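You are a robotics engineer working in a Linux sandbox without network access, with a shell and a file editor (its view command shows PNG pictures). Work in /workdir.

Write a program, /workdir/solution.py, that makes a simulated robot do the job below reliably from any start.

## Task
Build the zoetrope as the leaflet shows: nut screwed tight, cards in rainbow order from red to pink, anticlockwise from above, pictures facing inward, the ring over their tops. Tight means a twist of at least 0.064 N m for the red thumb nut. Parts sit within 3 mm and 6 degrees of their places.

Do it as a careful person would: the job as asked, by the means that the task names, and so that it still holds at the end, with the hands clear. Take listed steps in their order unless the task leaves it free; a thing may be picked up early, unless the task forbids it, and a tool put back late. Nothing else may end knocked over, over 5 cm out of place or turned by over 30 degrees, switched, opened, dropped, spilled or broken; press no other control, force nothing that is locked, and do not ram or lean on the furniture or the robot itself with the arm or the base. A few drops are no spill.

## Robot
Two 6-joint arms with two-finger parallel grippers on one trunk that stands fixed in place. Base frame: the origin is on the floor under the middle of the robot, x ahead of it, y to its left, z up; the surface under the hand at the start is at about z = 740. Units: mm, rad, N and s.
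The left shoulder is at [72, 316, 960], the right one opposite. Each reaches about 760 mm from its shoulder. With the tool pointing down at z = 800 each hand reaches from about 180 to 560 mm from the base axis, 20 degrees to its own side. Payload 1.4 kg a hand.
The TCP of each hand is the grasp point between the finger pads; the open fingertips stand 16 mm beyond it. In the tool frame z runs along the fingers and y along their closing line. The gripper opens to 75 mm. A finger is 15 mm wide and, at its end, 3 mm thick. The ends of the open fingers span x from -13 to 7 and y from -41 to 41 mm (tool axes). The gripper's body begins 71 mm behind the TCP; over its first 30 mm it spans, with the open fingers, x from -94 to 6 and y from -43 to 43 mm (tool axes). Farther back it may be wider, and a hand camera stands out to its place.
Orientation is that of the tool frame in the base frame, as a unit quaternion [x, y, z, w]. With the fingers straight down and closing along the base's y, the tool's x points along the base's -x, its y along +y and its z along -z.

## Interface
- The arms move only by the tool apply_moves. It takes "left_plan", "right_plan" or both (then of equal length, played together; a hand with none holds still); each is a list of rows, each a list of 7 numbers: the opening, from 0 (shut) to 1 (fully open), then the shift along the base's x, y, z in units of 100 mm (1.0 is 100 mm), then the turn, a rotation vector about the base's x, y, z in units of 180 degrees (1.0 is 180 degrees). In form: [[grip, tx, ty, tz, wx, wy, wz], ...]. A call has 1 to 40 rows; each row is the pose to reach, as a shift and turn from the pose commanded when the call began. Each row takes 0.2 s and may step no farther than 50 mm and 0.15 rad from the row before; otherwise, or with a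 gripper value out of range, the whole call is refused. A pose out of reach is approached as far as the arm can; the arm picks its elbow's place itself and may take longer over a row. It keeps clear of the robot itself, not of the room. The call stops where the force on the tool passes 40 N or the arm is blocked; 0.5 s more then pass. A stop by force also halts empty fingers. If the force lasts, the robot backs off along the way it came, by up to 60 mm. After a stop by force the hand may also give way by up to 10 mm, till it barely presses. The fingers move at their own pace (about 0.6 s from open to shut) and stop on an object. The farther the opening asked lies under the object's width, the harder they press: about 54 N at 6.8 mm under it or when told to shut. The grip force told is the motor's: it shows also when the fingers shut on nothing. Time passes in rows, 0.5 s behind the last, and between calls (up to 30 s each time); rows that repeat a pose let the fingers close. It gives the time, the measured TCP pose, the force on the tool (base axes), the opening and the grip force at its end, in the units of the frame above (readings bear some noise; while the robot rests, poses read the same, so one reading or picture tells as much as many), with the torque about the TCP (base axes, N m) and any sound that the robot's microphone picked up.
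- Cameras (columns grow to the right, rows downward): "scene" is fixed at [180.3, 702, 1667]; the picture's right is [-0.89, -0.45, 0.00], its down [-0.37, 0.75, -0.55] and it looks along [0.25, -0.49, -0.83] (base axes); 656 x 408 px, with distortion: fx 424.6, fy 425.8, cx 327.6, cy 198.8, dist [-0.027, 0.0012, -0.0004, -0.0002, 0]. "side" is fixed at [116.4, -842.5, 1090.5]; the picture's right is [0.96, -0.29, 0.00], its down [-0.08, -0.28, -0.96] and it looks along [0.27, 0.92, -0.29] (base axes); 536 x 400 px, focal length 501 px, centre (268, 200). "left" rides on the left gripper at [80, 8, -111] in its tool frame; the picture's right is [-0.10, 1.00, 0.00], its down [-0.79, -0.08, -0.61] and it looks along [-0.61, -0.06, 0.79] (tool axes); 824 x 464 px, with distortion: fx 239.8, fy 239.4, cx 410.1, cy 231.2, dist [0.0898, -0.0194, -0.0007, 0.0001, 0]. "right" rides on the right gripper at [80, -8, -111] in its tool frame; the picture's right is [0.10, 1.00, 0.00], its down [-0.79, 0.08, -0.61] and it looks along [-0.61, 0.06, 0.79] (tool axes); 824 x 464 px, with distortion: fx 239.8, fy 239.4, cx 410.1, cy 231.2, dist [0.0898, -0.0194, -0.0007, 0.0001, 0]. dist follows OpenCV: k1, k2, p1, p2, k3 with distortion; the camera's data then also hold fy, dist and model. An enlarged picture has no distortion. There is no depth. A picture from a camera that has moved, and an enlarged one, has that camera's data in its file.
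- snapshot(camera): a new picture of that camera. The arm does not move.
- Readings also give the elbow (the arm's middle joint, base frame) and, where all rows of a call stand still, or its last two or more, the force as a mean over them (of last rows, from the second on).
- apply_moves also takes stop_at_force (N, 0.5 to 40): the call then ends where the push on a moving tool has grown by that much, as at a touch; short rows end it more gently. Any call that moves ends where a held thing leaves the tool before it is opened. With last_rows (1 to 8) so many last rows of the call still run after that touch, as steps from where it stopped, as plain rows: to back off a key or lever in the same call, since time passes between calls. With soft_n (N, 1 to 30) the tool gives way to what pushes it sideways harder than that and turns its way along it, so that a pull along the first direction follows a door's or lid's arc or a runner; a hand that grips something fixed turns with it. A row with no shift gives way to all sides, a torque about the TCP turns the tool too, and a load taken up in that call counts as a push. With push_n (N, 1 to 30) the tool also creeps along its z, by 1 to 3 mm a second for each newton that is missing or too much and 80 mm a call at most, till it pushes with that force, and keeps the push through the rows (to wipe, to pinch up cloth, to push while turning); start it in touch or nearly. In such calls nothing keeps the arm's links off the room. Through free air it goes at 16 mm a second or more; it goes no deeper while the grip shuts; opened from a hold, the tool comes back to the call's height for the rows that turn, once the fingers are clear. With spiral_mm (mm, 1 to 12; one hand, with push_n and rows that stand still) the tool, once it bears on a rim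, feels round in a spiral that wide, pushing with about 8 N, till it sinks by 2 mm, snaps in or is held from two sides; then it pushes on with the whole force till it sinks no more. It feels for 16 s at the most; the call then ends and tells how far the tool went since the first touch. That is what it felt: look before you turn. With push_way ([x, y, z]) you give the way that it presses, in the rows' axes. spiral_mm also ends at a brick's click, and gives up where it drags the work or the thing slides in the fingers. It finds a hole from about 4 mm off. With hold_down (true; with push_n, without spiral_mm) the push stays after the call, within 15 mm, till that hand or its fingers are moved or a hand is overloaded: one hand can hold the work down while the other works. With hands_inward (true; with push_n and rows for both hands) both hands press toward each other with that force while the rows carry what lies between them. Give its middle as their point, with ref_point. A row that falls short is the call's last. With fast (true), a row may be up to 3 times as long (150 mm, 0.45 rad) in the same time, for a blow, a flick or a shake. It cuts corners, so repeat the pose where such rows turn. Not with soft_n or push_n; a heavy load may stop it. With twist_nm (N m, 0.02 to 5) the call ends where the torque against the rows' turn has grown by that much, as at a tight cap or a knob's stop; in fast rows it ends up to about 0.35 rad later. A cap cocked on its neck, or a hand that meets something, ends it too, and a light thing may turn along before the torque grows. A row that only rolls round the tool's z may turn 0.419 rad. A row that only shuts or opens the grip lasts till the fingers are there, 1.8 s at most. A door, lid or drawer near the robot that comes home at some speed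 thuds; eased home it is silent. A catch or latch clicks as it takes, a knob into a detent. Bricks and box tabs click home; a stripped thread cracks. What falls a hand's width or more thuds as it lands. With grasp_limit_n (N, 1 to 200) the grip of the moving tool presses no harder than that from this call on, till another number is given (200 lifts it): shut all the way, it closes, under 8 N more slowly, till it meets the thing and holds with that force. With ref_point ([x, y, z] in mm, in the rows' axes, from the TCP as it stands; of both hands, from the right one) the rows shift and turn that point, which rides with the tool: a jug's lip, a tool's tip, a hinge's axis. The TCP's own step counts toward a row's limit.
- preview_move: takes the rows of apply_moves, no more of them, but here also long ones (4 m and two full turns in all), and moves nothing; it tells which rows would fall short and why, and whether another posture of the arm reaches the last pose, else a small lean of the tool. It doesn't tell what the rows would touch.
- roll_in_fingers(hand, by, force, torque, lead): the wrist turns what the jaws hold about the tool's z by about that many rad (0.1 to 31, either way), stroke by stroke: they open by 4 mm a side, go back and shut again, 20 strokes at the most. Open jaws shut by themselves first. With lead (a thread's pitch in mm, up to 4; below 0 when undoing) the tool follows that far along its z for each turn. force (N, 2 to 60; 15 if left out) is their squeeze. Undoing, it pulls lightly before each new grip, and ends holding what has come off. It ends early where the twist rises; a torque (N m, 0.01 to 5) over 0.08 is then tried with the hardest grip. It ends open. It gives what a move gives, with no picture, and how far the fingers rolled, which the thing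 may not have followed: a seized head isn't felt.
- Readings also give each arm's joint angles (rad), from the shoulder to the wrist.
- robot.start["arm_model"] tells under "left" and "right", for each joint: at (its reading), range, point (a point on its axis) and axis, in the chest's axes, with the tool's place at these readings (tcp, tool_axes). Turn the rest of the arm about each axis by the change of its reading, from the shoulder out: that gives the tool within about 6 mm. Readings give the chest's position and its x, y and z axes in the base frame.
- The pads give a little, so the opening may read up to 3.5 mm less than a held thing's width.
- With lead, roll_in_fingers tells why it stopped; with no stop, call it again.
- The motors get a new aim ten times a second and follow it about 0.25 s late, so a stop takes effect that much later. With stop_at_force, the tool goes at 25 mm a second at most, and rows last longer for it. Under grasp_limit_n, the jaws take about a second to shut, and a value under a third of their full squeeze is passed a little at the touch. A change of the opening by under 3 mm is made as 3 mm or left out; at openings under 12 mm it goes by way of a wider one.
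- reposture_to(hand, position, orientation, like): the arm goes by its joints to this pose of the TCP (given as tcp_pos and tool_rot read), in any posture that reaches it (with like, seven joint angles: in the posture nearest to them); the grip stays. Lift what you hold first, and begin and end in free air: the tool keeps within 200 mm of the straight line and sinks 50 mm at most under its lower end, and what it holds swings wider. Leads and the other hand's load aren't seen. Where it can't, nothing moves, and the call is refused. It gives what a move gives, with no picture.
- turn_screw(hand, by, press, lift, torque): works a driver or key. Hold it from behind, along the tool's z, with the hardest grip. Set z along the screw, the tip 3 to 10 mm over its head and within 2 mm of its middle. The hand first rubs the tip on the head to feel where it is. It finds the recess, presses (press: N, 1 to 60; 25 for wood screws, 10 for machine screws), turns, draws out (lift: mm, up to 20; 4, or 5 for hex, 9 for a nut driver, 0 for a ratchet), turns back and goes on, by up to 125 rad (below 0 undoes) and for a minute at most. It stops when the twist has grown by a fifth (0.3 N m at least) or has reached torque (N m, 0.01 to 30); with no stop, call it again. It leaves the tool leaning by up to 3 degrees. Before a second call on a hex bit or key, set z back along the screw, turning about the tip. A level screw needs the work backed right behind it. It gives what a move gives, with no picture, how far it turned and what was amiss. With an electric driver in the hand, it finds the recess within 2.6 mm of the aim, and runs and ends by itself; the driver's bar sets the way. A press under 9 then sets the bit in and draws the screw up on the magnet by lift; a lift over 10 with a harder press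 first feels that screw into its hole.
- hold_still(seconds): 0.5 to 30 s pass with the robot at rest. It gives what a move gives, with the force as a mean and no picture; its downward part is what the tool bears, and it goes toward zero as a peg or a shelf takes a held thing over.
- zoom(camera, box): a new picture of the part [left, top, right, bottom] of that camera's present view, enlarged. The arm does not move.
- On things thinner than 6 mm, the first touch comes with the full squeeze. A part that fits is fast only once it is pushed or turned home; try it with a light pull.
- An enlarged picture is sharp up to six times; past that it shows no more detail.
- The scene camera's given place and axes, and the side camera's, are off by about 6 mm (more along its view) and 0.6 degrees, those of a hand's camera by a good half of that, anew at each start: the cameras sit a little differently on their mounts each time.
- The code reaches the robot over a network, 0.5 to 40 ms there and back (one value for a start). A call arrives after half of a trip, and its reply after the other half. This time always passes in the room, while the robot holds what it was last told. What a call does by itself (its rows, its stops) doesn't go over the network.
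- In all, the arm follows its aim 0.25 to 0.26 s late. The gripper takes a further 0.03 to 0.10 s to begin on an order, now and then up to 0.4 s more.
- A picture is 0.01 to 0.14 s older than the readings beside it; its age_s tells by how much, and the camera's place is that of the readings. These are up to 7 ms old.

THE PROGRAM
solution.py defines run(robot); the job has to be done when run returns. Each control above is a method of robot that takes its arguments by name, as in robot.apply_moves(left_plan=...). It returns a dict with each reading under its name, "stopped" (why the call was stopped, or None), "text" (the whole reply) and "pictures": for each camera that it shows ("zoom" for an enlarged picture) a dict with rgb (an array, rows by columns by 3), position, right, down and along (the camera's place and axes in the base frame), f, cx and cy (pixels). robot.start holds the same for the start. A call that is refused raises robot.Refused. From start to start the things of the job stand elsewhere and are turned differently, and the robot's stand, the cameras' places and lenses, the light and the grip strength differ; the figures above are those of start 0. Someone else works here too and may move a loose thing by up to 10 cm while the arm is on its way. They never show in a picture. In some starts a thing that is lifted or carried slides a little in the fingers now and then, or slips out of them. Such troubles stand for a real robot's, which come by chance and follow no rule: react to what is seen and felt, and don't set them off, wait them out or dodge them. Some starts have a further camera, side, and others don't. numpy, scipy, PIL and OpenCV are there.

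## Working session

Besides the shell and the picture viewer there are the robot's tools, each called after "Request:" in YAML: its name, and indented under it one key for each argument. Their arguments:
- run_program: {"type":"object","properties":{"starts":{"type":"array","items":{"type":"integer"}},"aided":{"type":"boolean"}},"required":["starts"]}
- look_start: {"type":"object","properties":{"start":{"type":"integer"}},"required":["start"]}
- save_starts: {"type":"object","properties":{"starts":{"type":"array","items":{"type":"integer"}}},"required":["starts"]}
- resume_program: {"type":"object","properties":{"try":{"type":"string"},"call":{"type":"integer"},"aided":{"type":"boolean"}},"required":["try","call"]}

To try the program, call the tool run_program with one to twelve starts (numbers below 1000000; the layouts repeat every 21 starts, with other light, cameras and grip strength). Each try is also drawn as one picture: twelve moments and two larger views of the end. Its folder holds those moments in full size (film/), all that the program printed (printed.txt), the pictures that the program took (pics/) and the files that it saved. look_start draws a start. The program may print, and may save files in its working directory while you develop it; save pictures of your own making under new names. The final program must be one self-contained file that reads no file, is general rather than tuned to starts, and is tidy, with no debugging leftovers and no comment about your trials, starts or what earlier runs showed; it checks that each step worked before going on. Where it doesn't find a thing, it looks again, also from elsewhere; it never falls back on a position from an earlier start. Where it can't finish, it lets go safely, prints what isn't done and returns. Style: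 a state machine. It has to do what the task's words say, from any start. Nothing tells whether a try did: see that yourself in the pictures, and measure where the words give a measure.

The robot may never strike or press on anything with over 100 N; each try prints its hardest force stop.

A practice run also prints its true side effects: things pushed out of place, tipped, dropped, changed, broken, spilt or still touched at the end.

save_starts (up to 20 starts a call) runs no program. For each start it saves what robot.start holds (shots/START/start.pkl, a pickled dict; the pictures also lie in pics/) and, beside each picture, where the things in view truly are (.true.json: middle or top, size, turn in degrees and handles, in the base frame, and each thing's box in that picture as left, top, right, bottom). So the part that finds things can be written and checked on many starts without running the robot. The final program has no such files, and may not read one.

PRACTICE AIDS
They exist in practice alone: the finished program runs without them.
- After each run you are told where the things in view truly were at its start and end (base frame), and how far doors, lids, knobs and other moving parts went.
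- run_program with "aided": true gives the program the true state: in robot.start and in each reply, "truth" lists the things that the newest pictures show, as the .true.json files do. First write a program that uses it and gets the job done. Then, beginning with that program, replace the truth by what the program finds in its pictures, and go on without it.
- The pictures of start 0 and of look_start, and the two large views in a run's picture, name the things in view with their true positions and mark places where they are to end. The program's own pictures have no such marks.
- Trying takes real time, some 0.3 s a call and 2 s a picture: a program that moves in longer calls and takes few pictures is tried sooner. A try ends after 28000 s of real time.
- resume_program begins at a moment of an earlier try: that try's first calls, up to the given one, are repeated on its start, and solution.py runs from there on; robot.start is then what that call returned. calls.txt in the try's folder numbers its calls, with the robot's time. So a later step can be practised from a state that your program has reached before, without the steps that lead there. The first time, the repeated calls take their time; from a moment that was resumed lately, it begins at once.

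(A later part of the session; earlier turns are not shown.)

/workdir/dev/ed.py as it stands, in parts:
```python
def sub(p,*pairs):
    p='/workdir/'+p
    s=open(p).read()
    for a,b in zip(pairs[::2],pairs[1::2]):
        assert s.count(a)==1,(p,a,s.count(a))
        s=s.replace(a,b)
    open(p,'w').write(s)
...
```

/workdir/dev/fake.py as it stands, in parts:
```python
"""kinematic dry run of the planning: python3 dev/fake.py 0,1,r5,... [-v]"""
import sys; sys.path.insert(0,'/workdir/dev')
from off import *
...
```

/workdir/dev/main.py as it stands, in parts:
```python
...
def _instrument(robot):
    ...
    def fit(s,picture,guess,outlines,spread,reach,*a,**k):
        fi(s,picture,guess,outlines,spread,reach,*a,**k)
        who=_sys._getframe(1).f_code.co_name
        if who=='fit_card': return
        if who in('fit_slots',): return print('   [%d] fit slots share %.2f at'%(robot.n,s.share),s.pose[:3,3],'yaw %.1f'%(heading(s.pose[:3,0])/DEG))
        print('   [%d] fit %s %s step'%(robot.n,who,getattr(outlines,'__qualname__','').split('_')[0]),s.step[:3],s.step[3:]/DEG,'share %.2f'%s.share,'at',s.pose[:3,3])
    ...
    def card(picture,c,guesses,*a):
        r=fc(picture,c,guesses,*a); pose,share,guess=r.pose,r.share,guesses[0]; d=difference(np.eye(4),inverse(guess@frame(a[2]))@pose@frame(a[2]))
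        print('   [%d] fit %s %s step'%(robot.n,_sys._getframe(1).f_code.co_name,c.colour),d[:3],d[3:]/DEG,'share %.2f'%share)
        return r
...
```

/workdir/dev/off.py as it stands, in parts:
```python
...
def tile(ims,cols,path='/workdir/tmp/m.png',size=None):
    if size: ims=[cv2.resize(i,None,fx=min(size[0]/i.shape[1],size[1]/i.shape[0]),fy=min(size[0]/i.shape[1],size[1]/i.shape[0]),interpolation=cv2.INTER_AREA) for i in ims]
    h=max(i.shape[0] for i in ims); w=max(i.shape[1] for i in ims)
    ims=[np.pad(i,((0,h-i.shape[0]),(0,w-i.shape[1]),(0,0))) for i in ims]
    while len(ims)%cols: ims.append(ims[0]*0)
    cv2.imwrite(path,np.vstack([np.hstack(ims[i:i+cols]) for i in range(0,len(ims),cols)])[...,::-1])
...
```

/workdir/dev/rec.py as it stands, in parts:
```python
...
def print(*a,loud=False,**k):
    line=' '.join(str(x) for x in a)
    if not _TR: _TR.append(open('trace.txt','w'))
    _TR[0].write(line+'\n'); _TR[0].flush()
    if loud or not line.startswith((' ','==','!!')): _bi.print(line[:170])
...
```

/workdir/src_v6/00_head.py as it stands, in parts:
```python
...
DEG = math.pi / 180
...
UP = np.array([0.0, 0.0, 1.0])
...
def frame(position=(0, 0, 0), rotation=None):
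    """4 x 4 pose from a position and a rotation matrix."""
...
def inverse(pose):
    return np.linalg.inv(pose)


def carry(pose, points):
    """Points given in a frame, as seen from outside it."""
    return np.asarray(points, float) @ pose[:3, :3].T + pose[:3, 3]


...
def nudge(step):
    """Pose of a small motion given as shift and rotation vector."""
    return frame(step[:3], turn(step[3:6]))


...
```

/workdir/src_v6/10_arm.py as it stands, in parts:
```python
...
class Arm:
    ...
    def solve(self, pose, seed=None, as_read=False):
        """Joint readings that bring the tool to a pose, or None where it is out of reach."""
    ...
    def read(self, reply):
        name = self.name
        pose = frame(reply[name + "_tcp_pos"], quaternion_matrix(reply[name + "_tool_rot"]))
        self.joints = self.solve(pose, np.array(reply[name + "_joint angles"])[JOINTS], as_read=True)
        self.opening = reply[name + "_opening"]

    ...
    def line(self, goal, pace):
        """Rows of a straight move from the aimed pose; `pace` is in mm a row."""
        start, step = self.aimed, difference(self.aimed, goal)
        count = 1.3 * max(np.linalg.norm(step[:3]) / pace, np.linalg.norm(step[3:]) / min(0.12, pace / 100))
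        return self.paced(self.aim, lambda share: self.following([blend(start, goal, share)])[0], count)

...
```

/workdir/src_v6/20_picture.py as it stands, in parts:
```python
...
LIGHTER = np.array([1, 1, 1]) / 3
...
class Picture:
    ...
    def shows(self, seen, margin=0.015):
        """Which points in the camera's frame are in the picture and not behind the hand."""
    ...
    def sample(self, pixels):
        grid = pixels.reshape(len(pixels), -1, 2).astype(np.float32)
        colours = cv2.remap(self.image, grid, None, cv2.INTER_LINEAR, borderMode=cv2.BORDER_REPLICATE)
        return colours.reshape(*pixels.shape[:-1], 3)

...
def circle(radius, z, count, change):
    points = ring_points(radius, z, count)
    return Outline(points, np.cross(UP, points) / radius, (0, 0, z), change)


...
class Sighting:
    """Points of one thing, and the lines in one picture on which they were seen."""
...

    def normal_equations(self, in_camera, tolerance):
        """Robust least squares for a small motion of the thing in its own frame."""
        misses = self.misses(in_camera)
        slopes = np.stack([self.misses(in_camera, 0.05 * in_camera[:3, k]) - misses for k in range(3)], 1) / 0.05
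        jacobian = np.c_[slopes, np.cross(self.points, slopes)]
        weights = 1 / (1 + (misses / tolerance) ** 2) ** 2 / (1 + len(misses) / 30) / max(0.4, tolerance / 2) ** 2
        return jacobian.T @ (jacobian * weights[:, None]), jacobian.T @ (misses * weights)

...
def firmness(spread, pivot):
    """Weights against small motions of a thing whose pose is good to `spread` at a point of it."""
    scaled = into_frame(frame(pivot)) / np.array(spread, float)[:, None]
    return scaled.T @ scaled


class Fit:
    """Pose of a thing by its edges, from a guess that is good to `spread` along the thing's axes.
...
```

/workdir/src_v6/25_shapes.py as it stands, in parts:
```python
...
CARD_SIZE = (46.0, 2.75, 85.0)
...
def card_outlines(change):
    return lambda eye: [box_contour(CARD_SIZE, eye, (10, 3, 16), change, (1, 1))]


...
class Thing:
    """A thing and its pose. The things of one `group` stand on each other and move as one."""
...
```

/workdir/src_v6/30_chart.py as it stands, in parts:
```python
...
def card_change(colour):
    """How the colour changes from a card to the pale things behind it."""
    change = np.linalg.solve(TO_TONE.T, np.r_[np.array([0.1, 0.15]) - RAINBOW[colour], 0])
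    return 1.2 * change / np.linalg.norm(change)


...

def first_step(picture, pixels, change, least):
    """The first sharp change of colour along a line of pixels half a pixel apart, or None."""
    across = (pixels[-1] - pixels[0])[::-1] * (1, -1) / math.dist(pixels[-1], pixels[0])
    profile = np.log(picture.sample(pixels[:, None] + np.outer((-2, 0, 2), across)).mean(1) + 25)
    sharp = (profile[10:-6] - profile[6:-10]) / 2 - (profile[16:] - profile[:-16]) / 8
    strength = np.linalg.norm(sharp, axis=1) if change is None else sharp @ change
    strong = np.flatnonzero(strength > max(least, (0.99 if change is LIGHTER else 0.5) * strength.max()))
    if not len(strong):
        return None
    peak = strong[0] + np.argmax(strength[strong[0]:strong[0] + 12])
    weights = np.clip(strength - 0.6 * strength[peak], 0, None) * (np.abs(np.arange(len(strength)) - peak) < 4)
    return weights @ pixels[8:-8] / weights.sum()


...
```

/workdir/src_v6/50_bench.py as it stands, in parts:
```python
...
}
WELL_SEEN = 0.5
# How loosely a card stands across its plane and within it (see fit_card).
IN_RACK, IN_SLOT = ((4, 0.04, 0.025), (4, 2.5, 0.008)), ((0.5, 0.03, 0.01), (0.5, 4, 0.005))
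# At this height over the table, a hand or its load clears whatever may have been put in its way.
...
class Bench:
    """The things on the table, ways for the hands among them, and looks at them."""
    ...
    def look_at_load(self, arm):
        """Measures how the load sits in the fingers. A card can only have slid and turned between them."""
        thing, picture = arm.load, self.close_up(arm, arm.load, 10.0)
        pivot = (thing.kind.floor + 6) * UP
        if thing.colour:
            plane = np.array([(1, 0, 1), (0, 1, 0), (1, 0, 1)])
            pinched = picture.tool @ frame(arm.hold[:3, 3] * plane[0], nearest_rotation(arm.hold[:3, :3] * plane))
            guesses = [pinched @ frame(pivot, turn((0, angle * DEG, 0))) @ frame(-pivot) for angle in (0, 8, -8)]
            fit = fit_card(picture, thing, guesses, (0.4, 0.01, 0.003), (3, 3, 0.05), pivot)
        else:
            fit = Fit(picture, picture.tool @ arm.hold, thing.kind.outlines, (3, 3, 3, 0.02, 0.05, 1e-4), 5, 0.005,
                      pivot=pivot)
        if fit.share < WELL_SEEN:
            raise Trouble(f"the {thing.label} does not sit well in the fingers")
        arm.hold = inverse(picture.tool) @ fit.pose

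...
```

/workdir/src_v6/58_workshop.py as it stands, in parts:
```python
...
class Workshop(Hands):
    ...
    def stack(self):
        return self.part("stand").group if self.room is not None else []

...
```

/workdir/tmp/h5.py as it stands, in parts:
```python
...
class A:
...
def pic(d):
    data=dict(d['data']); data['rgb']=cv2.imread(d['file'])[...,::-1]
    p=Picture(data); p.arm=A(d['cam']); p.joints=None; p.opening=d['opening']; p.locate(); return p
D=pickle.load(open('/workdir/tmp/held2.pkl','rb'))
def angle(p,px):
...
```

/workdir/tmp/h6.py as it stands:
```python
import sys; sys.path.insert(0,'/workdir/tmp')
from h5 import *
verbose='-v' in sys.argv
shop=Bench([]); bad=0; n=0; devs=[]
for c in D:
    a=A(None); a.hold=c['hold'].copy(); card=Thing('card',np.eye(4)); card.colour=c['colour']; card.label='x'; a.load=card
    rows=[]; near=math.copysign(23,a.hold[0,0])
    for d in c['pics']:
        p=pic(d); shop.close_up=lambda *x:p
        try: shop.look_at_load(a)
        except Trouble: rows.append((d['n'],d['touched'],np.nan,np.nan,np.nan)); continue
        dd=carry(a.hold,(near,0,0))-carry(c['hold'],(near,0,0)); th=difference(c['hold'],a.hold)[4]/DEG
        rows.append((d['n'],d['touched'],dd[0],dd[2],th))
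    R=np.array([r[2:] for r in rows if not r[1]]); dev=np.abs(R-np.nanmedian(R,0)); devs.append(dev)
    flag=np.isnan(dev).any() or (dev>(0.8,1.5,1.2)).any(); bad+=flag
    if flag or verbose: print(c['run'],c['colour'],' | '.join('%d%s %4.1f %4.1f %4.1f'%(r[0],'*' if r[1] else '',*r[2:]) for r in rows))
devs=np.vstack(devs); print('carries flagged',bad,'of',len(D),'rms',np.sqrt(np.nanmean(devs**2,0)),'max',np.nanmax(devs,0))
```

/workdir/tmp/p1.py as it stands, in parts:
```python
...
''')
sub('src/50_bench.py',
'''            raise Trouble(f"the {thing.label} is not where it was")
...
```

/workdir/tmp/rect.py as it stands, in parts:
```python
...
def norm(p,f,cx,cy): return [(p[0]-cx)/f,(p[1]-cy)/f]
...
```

```bash
cd /workdir && cat dev/ed.py && cat > tmp/e1.py <<'EOF'
import sys; sys.path.insert(0,'/workdir/dev')
from ed import *
sub('src/20_picture.py','''    def normal_equations(self, in_camera, tolerance):
        """Robust least squares for a small motion of the thing in its own frame."""
        misses = self.misses(in_camera)
        slopes = np.stack([self.misses(in_camera, 0.05 * in_camera[:3, k]) - misses for k in range(3)], 1) / 0.05
        jacobian = np.c_[slopes, np.cross(self.points, slopes)]
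        weights''','''    def linearised(self, in_camera):
        """The misses, and how they change with a small motion of the thing in its own frame."""
        misses = self.misses(in_camera)
        slopes = np.stack([self.misses(in_camera, 0.05 * in_camera[:3, k]) - misses for k in range(3)], 1) / 0.05
        return misses, np.c_[slopes, np.cross(self.points, slopes)]

    def normal_equations(self, in_camera, tolerance):
        """Robust least squares for such a motion."""
        misses, jacobian = self.linearised(in_camera)
        weights''')
s=open('src/30_chart.py').read()
s=s[:s.index('def first_step(')]+'''def colour_steps(picture, pixels, change, least):
    """The sharp changes of colour along a line of pixels half a pixel apart: first the strong ones, in their order."""
    across = (pixels[-1] - pixels[0])[::-1] * (1, -1) / math.dist(pixels[-1], pixels[0])
    profile = np.log(picture.sample(pixels[:, None] + np.outer((-2, 0, 2), across)).mean(1) + 25)
    sharp = (profile[10:-6] - profile[6:-10]) / 2 - (profile[16:] - profile[:-16]) / 8
    strength = np.linalg.norm(sharp, axis=1) if change is None else sharp @ change
    distances = np.abs(np.arange(len(strength))[:, None] - np.arange(len(strength)))
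    tops = np.flatnonzero((strength >= (strength * (distances < 8)).max(1)) & (strength > max(least, 0.2 * strength.max())))
    strong = (0.99 if change is LIGHTER else 0.5) * strength.max()
    weights = [np.clip(strength - 0.6 * strength[top], 0, None) * (distances[top] < 4)
               for top in sorted(tops, key=lambda top: strength[top] < strong)[:4]]
    return [weight @ pixels[8:-8] / weight.sum() for weight in weights]


def card_corners(picture, in_camera, change):
    """Where the narrow side of a card may begin, bend into the top, and where the top may end."""
    side, half, top = math.copysign(1, inverse(in_camera)[0, 3]), CARD_SIZE[0] / 2, CARD_SIZE[2]
    runs = [([(half, 50), (half, 0), (half, -34)], change, 0.015),
            ([(half, top - 22), (half, top), (half - 14, top)], LIGHTER, 0.005),
            ([(16 - half, top), (-half, top), (-18 - half, top)], None, 0.04)]
    for run, sign, least in runs:
        points = np.array([(side * x, 0, z) for x, z in run])
        start, corner, end = picture.pixels(carry(in_camera, points))
        pixels = np.vstack([np.linspace(a, b, max(12, int(2 * math.dist(a, b))), endpoint=False)
                            for a, b in ((start, corner), (corner, end))])
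        if picture.shows(carry(in_camera, points[1:2]), None)[0]:
            yield [Sighting(picture, points[1:2], target[None], (end - start)[None] / math.dist(start, end))
                   for target in colour_steps(picture, pixels, sign, least)]


def card_step(picture, pose, change, spread):
    """The card's motion in its plane, by the likeliest choice of corners. A corner may also be taken as unseen."""
    in_camera, options = inverse(picture.pose) @ pose, []
    for sightings in card_corners(picture, in_camera, change):
        options.append([(np.zeros(1), np.zeros((1, 6)), UNSEEN)] + [(*sighting.linearised(in_camera), SECOND * (rank > 0))
                                                              for rank, sighting in enumerate(sightings)])

    def judged(choice):
        misses, jacobian, costs = (np.vstack(part) for part in zip(*choice))
        pulls = np.linalg.solve(jacobian @ spread @ jacobian.T + (NOISE * DEG * picture.focal[0]) ** 2 * np.eye(len(choice)), misses)
        return costs.sum() + (misses * pulls).sum(), -spread @ jacobian.T @ pulls[:, 0]

    return min(map(judged, itertools.product(*options)), key=lambda verdict: verdict[0])[1] if options else np.zeros(6)


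UNSEEN, SECOND, NOISE = 7, 2, 0.07


def fit_card(picture, card, guesses, across, within, pivot):
    """The best fit of a card by its long edges and its corners.

    `across` is the spread of its shift across its plane and of its lean and turn, `within`
    that of its shift along its width and height and of its turn in its plane.
    """
    change, spread = card_change(card.colour), (1e-3, across[0], 1e-3, across[1], 1e-5, across[2])
    in_plane, best = np.linalg.inv(firmness((within[0], 1e-3, within[1], 1e-5, within[2], 1e-5), pivot)), None
    for guess in guesses:
        pose = Fit(picture, guess, card_outlines(change), spread, 5, 0.005, pivot=pivot).pose
        pose = pose @ nudge(card_step(picture, pose, change, in_plane))
        fit = Fit(picture, pose, card_outlines(change), spread, 2, 0.005, pivot=pivot)
        if best is None or fit.share > best.share + 0.15:
            best = fit
        if best.share > 0.75:
            break
    return best
'''
open('src/30_chart.py','w').write(s)
sub('src/50_bench.py','(0.4, 0.01, 0.003), (3, 3, 0.05), pivot)','(0.4, 0.01, 0.003), HELD, pivot)','WELL_SEEN = 0.5\n','WELL_SEEN = 0.5\nHELD = (1.5, 2.5, 0.03)\n')
EOF
python3 tmp/e1.py && python3 tmp/h6.py
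```

```text
def sub(p,*pairs):
    p='/workdir/'+p
    s=open(p).read()
    for a,b in zip(pairs[::2],pairs[1::2]):
        assert s.count(a)==1,(p,a,s.count(a))
        s=s.replace(a,b)
    open(p,'w').write(s)
def between(p,a,b,new):
    p='/workdir/'+p
    s=open(p).read(); assert s.count(a)==1,(a,s.count(a)); i=s.index(a); j=s.index(b,i+len(a)) if b else len(s)
    open(p,'w').write(s[:i]+new+s[j:])
041_start25 blue 355  1.0  0.7  0.0 | 359  1.2  0.5  0.0 | 362  1.8 -1.9 -0.6 | 365  1.6  0.0  0.1 | 368  1.7  0.0  0.2 | 371  1.6  0.1  0.2 | 378*  1.1  0.6  0.0 | 382*  1.9 -1.3 -0.2
041_start32 red 626 -0.5  1.3 -0.3 | 630  3.7 -2.3  3.1 | 633 -0.6  1.4 -0.3 | 636  0.1  0.6 -0.1 | 639  0.0  0.7 -0.1
041_start32 orange 681 -3.8 -0.7 -1.7 | 685 -3.5 -0.8 -1.5 | 688 -4.6  2.5 -0.7 | 691 -4.2  2.4 -0.5 | 694 -4.3  2.4 -0.5
041_start38 pink 497 -3.0  0.4 -1.1 | 501 -2.5  0.6 -0.6 | 504 -2.7  0.8 -0.6 | 507 -1.9 -2.3 -1.5 | 510 -3.0  1.0 -0.8 | 513 -2.0 -1.7 -1.3 | 516 -2.2 -2.9 -2.0
042_start53 yellow 460 -1.9  0.2 -0.3 | 464 -1.5 -0.1 -0.1 | 467 -1.7  0.0 -0.1 | 470 -1.6 -0.0 -0.1 | 473 -10.3  5.8 -8.0 | 476 -10.3  5.8 -8.0 | 479 -10.3  5.9 -8.0
042_start53 purple 501  0.4  3.9  0.3 | 505  0.2  4.2  0.3 | 508  1.0  3.6  0.7 | 511  1.1  3.5  0.6 | 514  1.0  3.5  0.6 | 517  1.0  3.6  0.6
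042_start53 pink 540 -2.4  2.4 -1.4 | 544 -2.3  2.4 -1.4 | 547  0.9  3.2  1.5 | 550  1.2  4.4  1.2 | 553  nan  nan  nan
042_start44 green 420  0.3  3.1 -1.8 | 424  0.1  5.4 -0.8 | 427  0.0  5.7 -0.7 | 430  0.2  5.5 -0.6
042_start44 purple 489 -0.1 -0.9 -0.3 | 493 -0.1 -0.8 -0.4 | 496  0.8 -3.7 -0.9 | 499  0.3 -1.4 -0.3 | 502  0.0 -1.1 -0.3 | 505  0.1 -1.1 -0.3 | 508  0.4 -2.3 -0.6
042_start29 teal 379  0.2 -4.6  0.1 | 383  0.2 -1.5 -0.1 | 386  0.0 -1.3 -0.2 | 389 -0.4 -0.8 -0.3 | 392 -0.2 -1.0 -0.3
carries flagged 10 of 55 rms [0.99 0.86 0.89] max [8.42 5.65 7.72]
```

```bash
cd /workdir && cat > tmp/h7.py <<'EOF'
import sys; sys.path.insert(0,'/workdir/tmp')
from h5 import *
import off
shop=Bench([]); want=[w.split(':') for w in sys.argv[1:]]
cs=off.card_step; ims=[]
def spy(p,pose,change,spread):
    ic=inverse(p.pose)@pose
    r=cs(p,pose,change,spread)
    if ON:
        print('     ',[[round(float(-s.misses(ic)[0]/p.focal[0]/DEG),2) for s in ss] for ss in card_corners(p,ic,change)],'->',r[[0,2]],r[4]/DEG)
        if len(ims)<ON:
            im=np.clip(p.image*1.2,0,255).astype(np.uint8).copy(); xs=[]
            for ss in card_corners(p,ic,change):
                for k,s in enumerate(ss):
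                    u=s.targets[0]; cv2.line(im,(int(u[0])+12,int(u[1])),(int(u[0])+30-4*k,int(u[1])),(255,0,0),1)
                    u=p.pixels(carry(ic,s.points))[0]; cv2.line(im,(int(u[0])-30,int(u[1])),(int(u[0])-12,int(u[1])),(0,255,0),1); xs.append(u[0])
            x=int(np.mean(xs)); im=im[:,x-60:x+60].copy(); cv2.putText(im,str(d['n']),(2,20),0,0.6,(255,255,0),2); ims.append(cv2.resize(im,None,fx=2,fy=2))
    return r
off.card_step=spy
F=Fit.__init__
def fit(s,*a,**k):
    F(s,*a,**k)
    if ON: print('      share %.2f'%s.share)
Fit.__init__=fit
for c in D:
    ns=[int(w[1]) for w in want if c['run'].endswith(w[0]) and int(w[1]) in [d['n'] for d in c['pics']]]
    if not ns: continue
    a=A(None); a.hold=c['hold'].copy(); card=Thing('card',np.eye(4)); card.colour=c['colour']; card.label='x'; a.load=card
    for d in c['pics']:
        ON=(d['n'] in ns)*(len(ims)+1)
        if ON: print(c['run'],c['colour'],d['n'])
        p=pic(d); shop.close_up=lambda *x:p
        try: shop.look_at_load(a)
        except Trouble: pass
tile(ims,7)
EOF
python3 tmp/h7.py 53:473 32:630 25:362 38:507 44:496 29:379 32:681
```

```text
041_start25 blue 362
      share 0.97
      [[0.04], [0.0], [0.46, 1.14]] -> [-1.12  2.49] -0.6309466961988199
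      share 0.94
041_start32 red 630
      share 0.54
      [[1.23], [0.01, -5.56, 0.95, 3.85], [0.01]] -> [-4.88  1.3 ] 3.3565269869307612
      share 0.60
      share 0.48
      [[-1.6], [-1.85, -7.41, -0.9, 0.51], [0.7]] -> [4.87 0.31] -1.7930660217830297
      share 0.58
      share 0.53
      [[], [1.79, -3.79, 0.95], [-0.51]] -> [-0.57 -1.32] 0.11361135126484591
      share 0.50
041_start32 orange 681
      share 0.69
      [[-1.45], [0.89, -3.91, -3.31, -2.59], []] -> [-3.59  2.13] 1.7106853846796408
      share 1.00
041_start38 pink 507
      share 0.77
      [[0.0], [-0.0], [0.57, 1.27]] -> [-1.37  3.29] -0.8850724580120837
      share 0.77
042_start53 yellow 473
      share 0.51
      [[-0.19], [-0.02, -6.39, 3.51], [0.0]] -> [-0.8  -0.35] 0.270907327920486
      share 0.54
      share 0.88
      [[2.6], [1.74, -4.64, 4.83], [-0.53]] -> [ 0.59 -1.39] -0.12374587318934115
      share 0.85
042_start44 purple 496
      share 0.89
      [[0.11], [-0.0], [0.47, 1.77, 2.72]] -> [-1.47  2.85] -0.529191711736059
      share 0.97
042_start29 teal 379
      share 0.92
      [[-0.21], [0.27, 0.74, 1.11], [1.05, 1.85]] -> [2.1 4.1] -0.11205663250421397
      share 0.94
```

View /workdir/tmp/m.png

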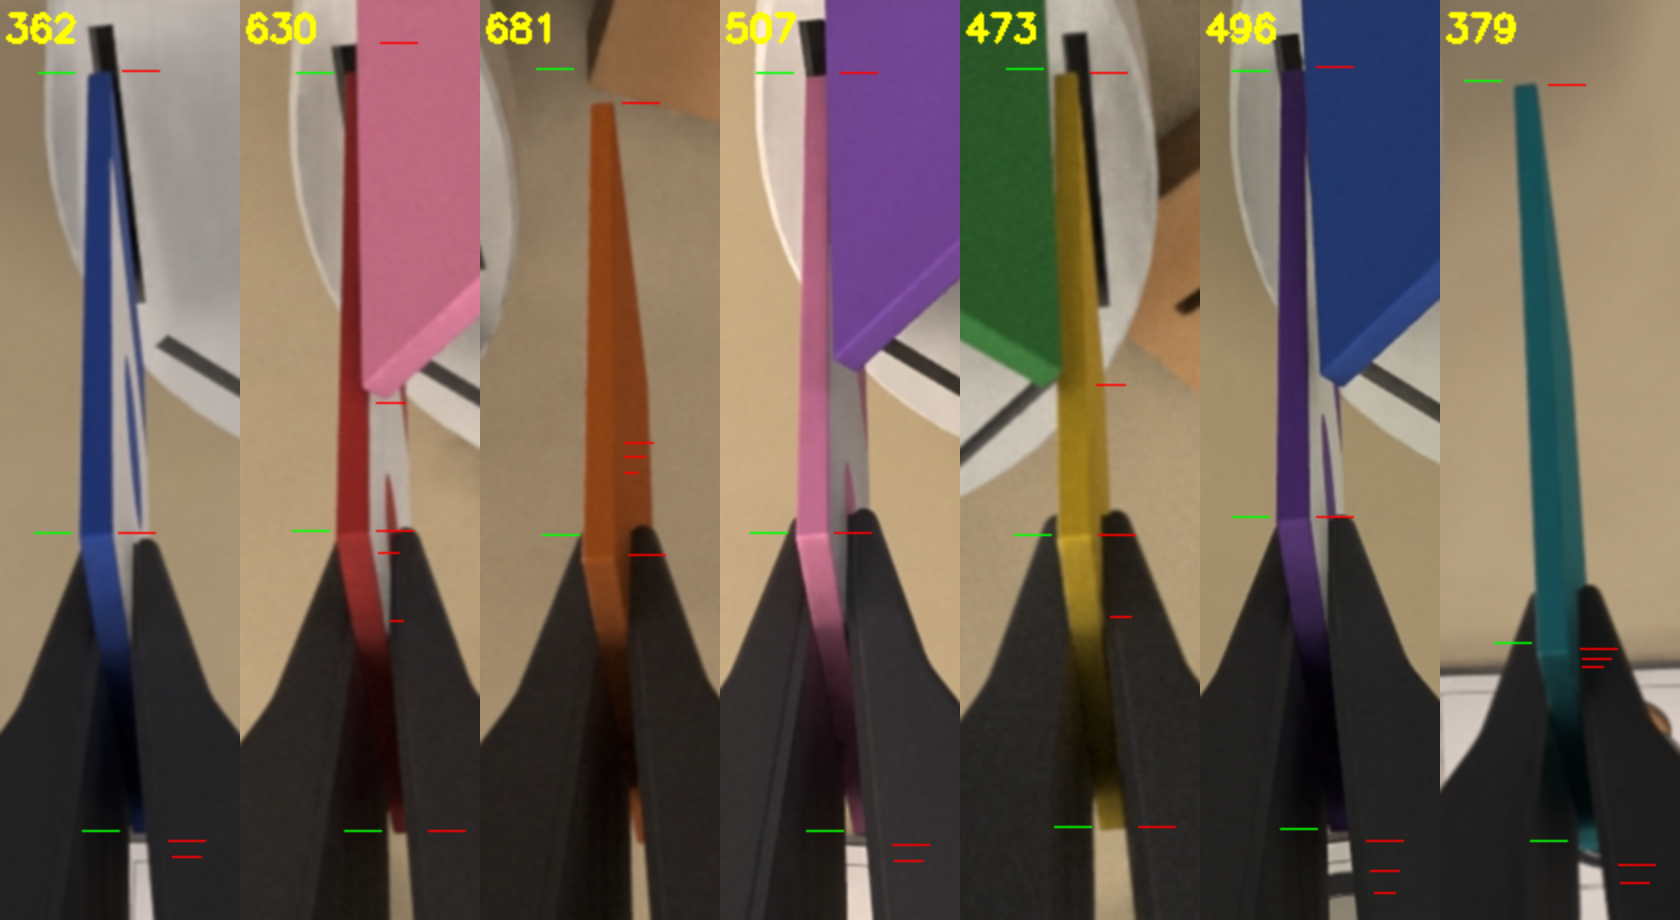

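```bash
cd /workdir && cat > tmp/h8.py <<'EOF'
import sys; sys.path.insert(0,'/workdir/tmp')
from h5 import *
import off
want=[w.split(':') for w in sys.argv[1:]]; ims=[]
for c in D:
    for d in c['pics']:
        if not any(c['run'].endswith(w[0]) and int(w[1])==d['n'] for w in want): continue
        p=pic(d); ch=card_change(c['colour'])
        pose=Fit(p,c['hold'],card_outlines(ch),(1e-3,0.4,1e-3,0.01,1e-5,0.003),5,0.005,pivot=71*UP).pose
        ic=inverse(p.pose)@pose; side=math.copysign(1,inverse(ic)[0,3])
        u=p.pixels(carry(ic,(-side*23,0,85))); print(c['run'],c['colour'],d['n'],u,p.focal)
        x,y=int(u[0]),int(u[1]); im=p.image[y-28:y+32,x-14:x+14]; im=(255*(im/255)**0.55).astype(np.uint8)
        im=cv2.resize(im,None,fx=7,fy=7,interpolation=cv2.INTER_CUBIC); cv2.circle(im,(int((u[0]-x+14.5)*7),int((u[1]-y+28.5)*7)),2,(0,255,0),-1); cv2.putText(im,str(d['n']),(2,20),0,0.6,(255,255,0),2); ims.append(im)
tile(ims,8)
EOF
python3 tmp/h8.py 25:362 38:507 44:496 29:379 32:681 25:457 38:353 59:449 59:465 53:544 32:426 44:420 44:424 53:501 29:565 59:407
```

```text
041_start25 blue 362 [427.   420.93] [663.6 663.6]
041_start25 green 457 [427.78 421.33] [610.3 610.3]
041_start32 teal 426 [427.93 428.94] [610.5 610.5]
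041_start32 orange 681 [431.18 415.57] [663. 663.]
041_start38 teal 353 [428.2  420.67] [633.7 633.7]
041_start38 pink 507 [427.11 409.83] [699.4 699.4]
042_start53 purple 501 [428.68 409.25] [737.9 737.9]
042_start53 pink 544 [426.23 416.15] [682.5 682.5]
042_start59 teal 407 [428.19 410.85] [784.8 784.8]
042_start59 green 449 [427.68 420.67] [641.6 641.6]
042_start59 green 465 [427.72 425.44] [652.7 652.7]
042_start44 green 420 [427.87 419.93] [625.1 625.1]
042_start44 green 424 [428.36 434.83] [643.9 643.9]
042_start44 purple 496 [427.47 412.23] [684.4 684.4]
042_start29 teal 379 [427.08 420.66] [644.5 644.5]
042_start29 red 565 [424.55 408.95] [778.8 778.8]
```

View /workdir/tmp/m.png

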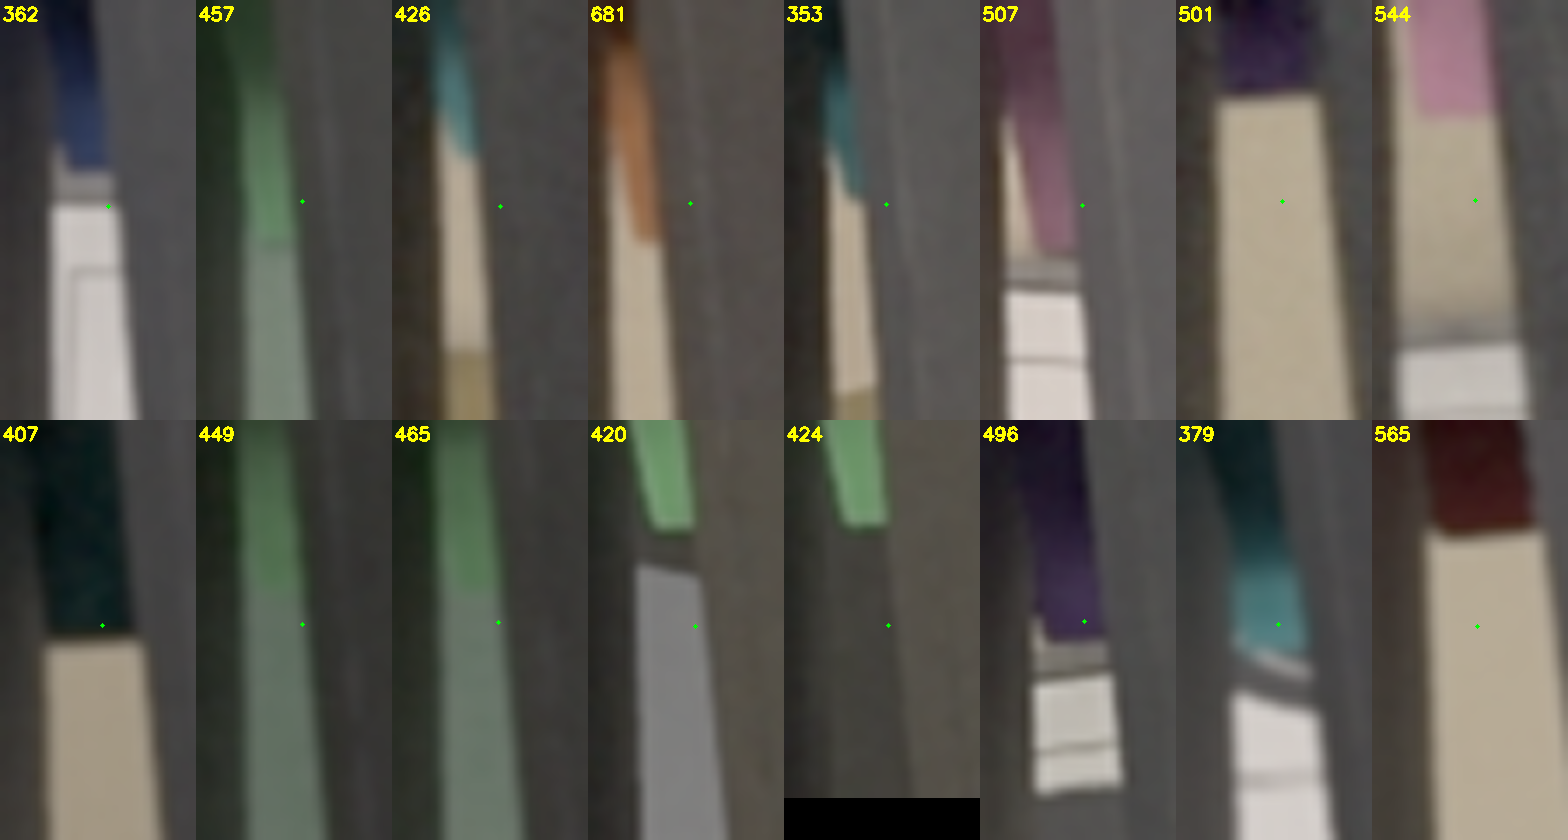

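```bash
cd /workdir && cat > tmp/e2.py <<'EOF'
import sys; sys.path.insert(0,'/workdir/dev')
from ed import *
sub('src/30_chart.py','''    profile = np.log(picture.sample(pixels[:, None] + np.outer((-2, 0, 2), across)).mean(1) + 25)
    sharp = (profile[10:-6] - profile[6:-10]) / 2 - (profile[16:] - profile[:-16]) / 8
    strength = np.linalg.norm(sharp, axis=1) if change is None else sharp @ change
''','''    strip = picture.sample(pixels[:, None] + np.outer(range(-width, width + 1, 2), across))
    profiles = np.log((strip[:, :-2] + strip[:, 1:-1] + strip[:, 2:]) / 3 + 25) @ change
    strength = ((profiles[10:-6] - profiles[6:-10]) / 2 - (profiles[16:] - profiles[:-16]) / 8).max(1)
''','def colour_steps(picture, pixels, change, least):','def colour_steps(picture, pixels, change, least, width):',
'''(half, -34)], change, 0.015),''','''(half, -34)], change, 0.015, 4),''','''LIGHTER, 0.005),''','LIGHTER, 0.005, 2),',
'''None, 0.04)]
    for run, sign, least in runs:''','''change, 0.015, 6)]
    for run, sign, least, width in runs:''','colour_steps(picture, pixels, sign, least)]','colour_steps(picture, pixels, sign, least, width)]')
EOF
python3 tmp/e2.py && python3 tmp/h6.py
```

```text
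041_start32 orange 681  0.4 -1.7  1.2 | 685 -4.0  1.6 -4.0 | 688 -4.5  1.8 -4.3 | 691 -4.1  1.5 -4.1 | 694 -4.0  1.4 -4.0
042_start53 yellow 460 -1.9  0.5 -0.2 | 464 -1.5  0.1 -0.0 | 467 -1.7  0.2 -0.1 | 470 -1.7  0.2 -0.0 | 473 -10.3  6.0 -7.9 | 476 -10.3  6.1 -7.9 | 479 -10.3  6.1 -7.9
042_start53 purple 501  0.2  4.2  0.4 | 505 -0.0  4.7  0.4 | 508  0.8  4.2  0.8 | 511  0.9  3.9  0.7 | 514  0.9  4.1  0.7 | 517  0.8  4.2  0.7
042_start53 pink 540 -2.2  1.5 -1.7 | 544 -1.8  1.4 -1.4 | 547 -1.7  1.3 -1.4 | 550 -5.2  2.0 -4.8 | 553  nan  nan  nan
042_start59 yellow 488 -1.1  1.1  0.5 | 492  0.1 -1.7  0.4 | 495  0.1 -1.6  0.4 | 498 -0.3  0.1  0.7 | 501  0.2 -1.8  0.4
042_start59 orange 680  1.9  1.2  0.3 | 684  1.2  1.7  0.1 | 687  1.4  1.6  0.1 | 690  1.2  1.8  0.1 | 693  1.2  1.8  0.1 | 696  6.6 -2.1  2.4 | 699  4.4 -0.7  1.4
carries flagged 6 of 55 rms [1.08 0.75 0.94] max [8.4  5.61 7.72]
```

```bash
cd /workdir && python3 tmp/h7.py 32:681 32:685 59:488 59:492 59:696 53:550 53:473
```

```text
041_start32 orange 681
      share 0.69
      [[-1.44], [0.89, -3.91, -3.31, -2.59], [0.39]] -> [0.77 1.06] -1.1635487431646605
      share 0.66
      share 0.76
      [[1.42], [2.68, -2.12, -1.54, -0.86], [-0.14]] -> [-1.5  -0.01] 2.006318444432854
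      share 0.62
      share 0.45
      [[-0.98, -6.61, -5.79, -5.18], []] -> [-0.13 -1.77] 0.48790251168386234
      share 0.44
041_start32 orange 685
      share 0.63
      [[-1.34, -8.22], [0.02, -5.86, -4.34, -3.92], [-0.04]] -> [ 0.21 -0.1 ] -0.1906012733943798
      share 0.65
      share 0.94
      [[1.51, -5.4], [1.83, -4.04, -2.52, -2.11], [-0.57, -3.71]] -> [ 4.99 -0.09] -2.8345871554611852
      share 1.00
042_start53 yellow 473
      share 0.54
      [[-0.22, -7.9], [-0.02, -6.39], [0.0]] -> [-0.91 -0.39] 0.3119083214646757
      share 0.54
      share 0.88
      [[2.57, -5.1], [1.73, -4.64, 4.83], [-0.53]] -> [ 0.59 -1.38] -0.12379636486592126
      share 0.85
042_start53 pink 550
      share 0.53
      [[-0.6, 2.76, 3.78], [0.55]] -> [3.5  1.43] -3.442685478717461
      share 0.53
      share 0.33
      [[-2.44, 1.94, 2.65, 3.14], [1.19]] -> [-0.51  3.38] 1.2482281488238585
      share 0.32
      share 0.62
      [[-0.98], [1.13, 4.49], [0.05]] -> [2.38 2.19] -0.6185259062949631
      share 0.66
042_start59 yellow 488
      share 0.88
      [[-0.25], [0.54], [0.11, 0.5]] -> [-1.12 -1.25] -0.4628921926825325
      share 1.00
042_start59 yellow 492
      share 0.91
      [[0.12], [0.03], [0.38]] -> [1.2  2.75] 0.09380248099417891
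      share 1.00
042_start59 orange 696
      share 0.61
      [[1.33], [0.01, -0.97, 3.48, 3.93], [0.0]] -> [-5.43  2.95] 2.377775765400435
      share 0.63
      share 0.53
      [[-1.57, 4.03], [0.36]] -> [0.42 1.  ] -0.09107526993580131
      share 0.56
      share 0.56
      [[], [1.41], [-0.17]] -> [-0.23 -0.42] 0.008459700433593283
      share 0.51
```

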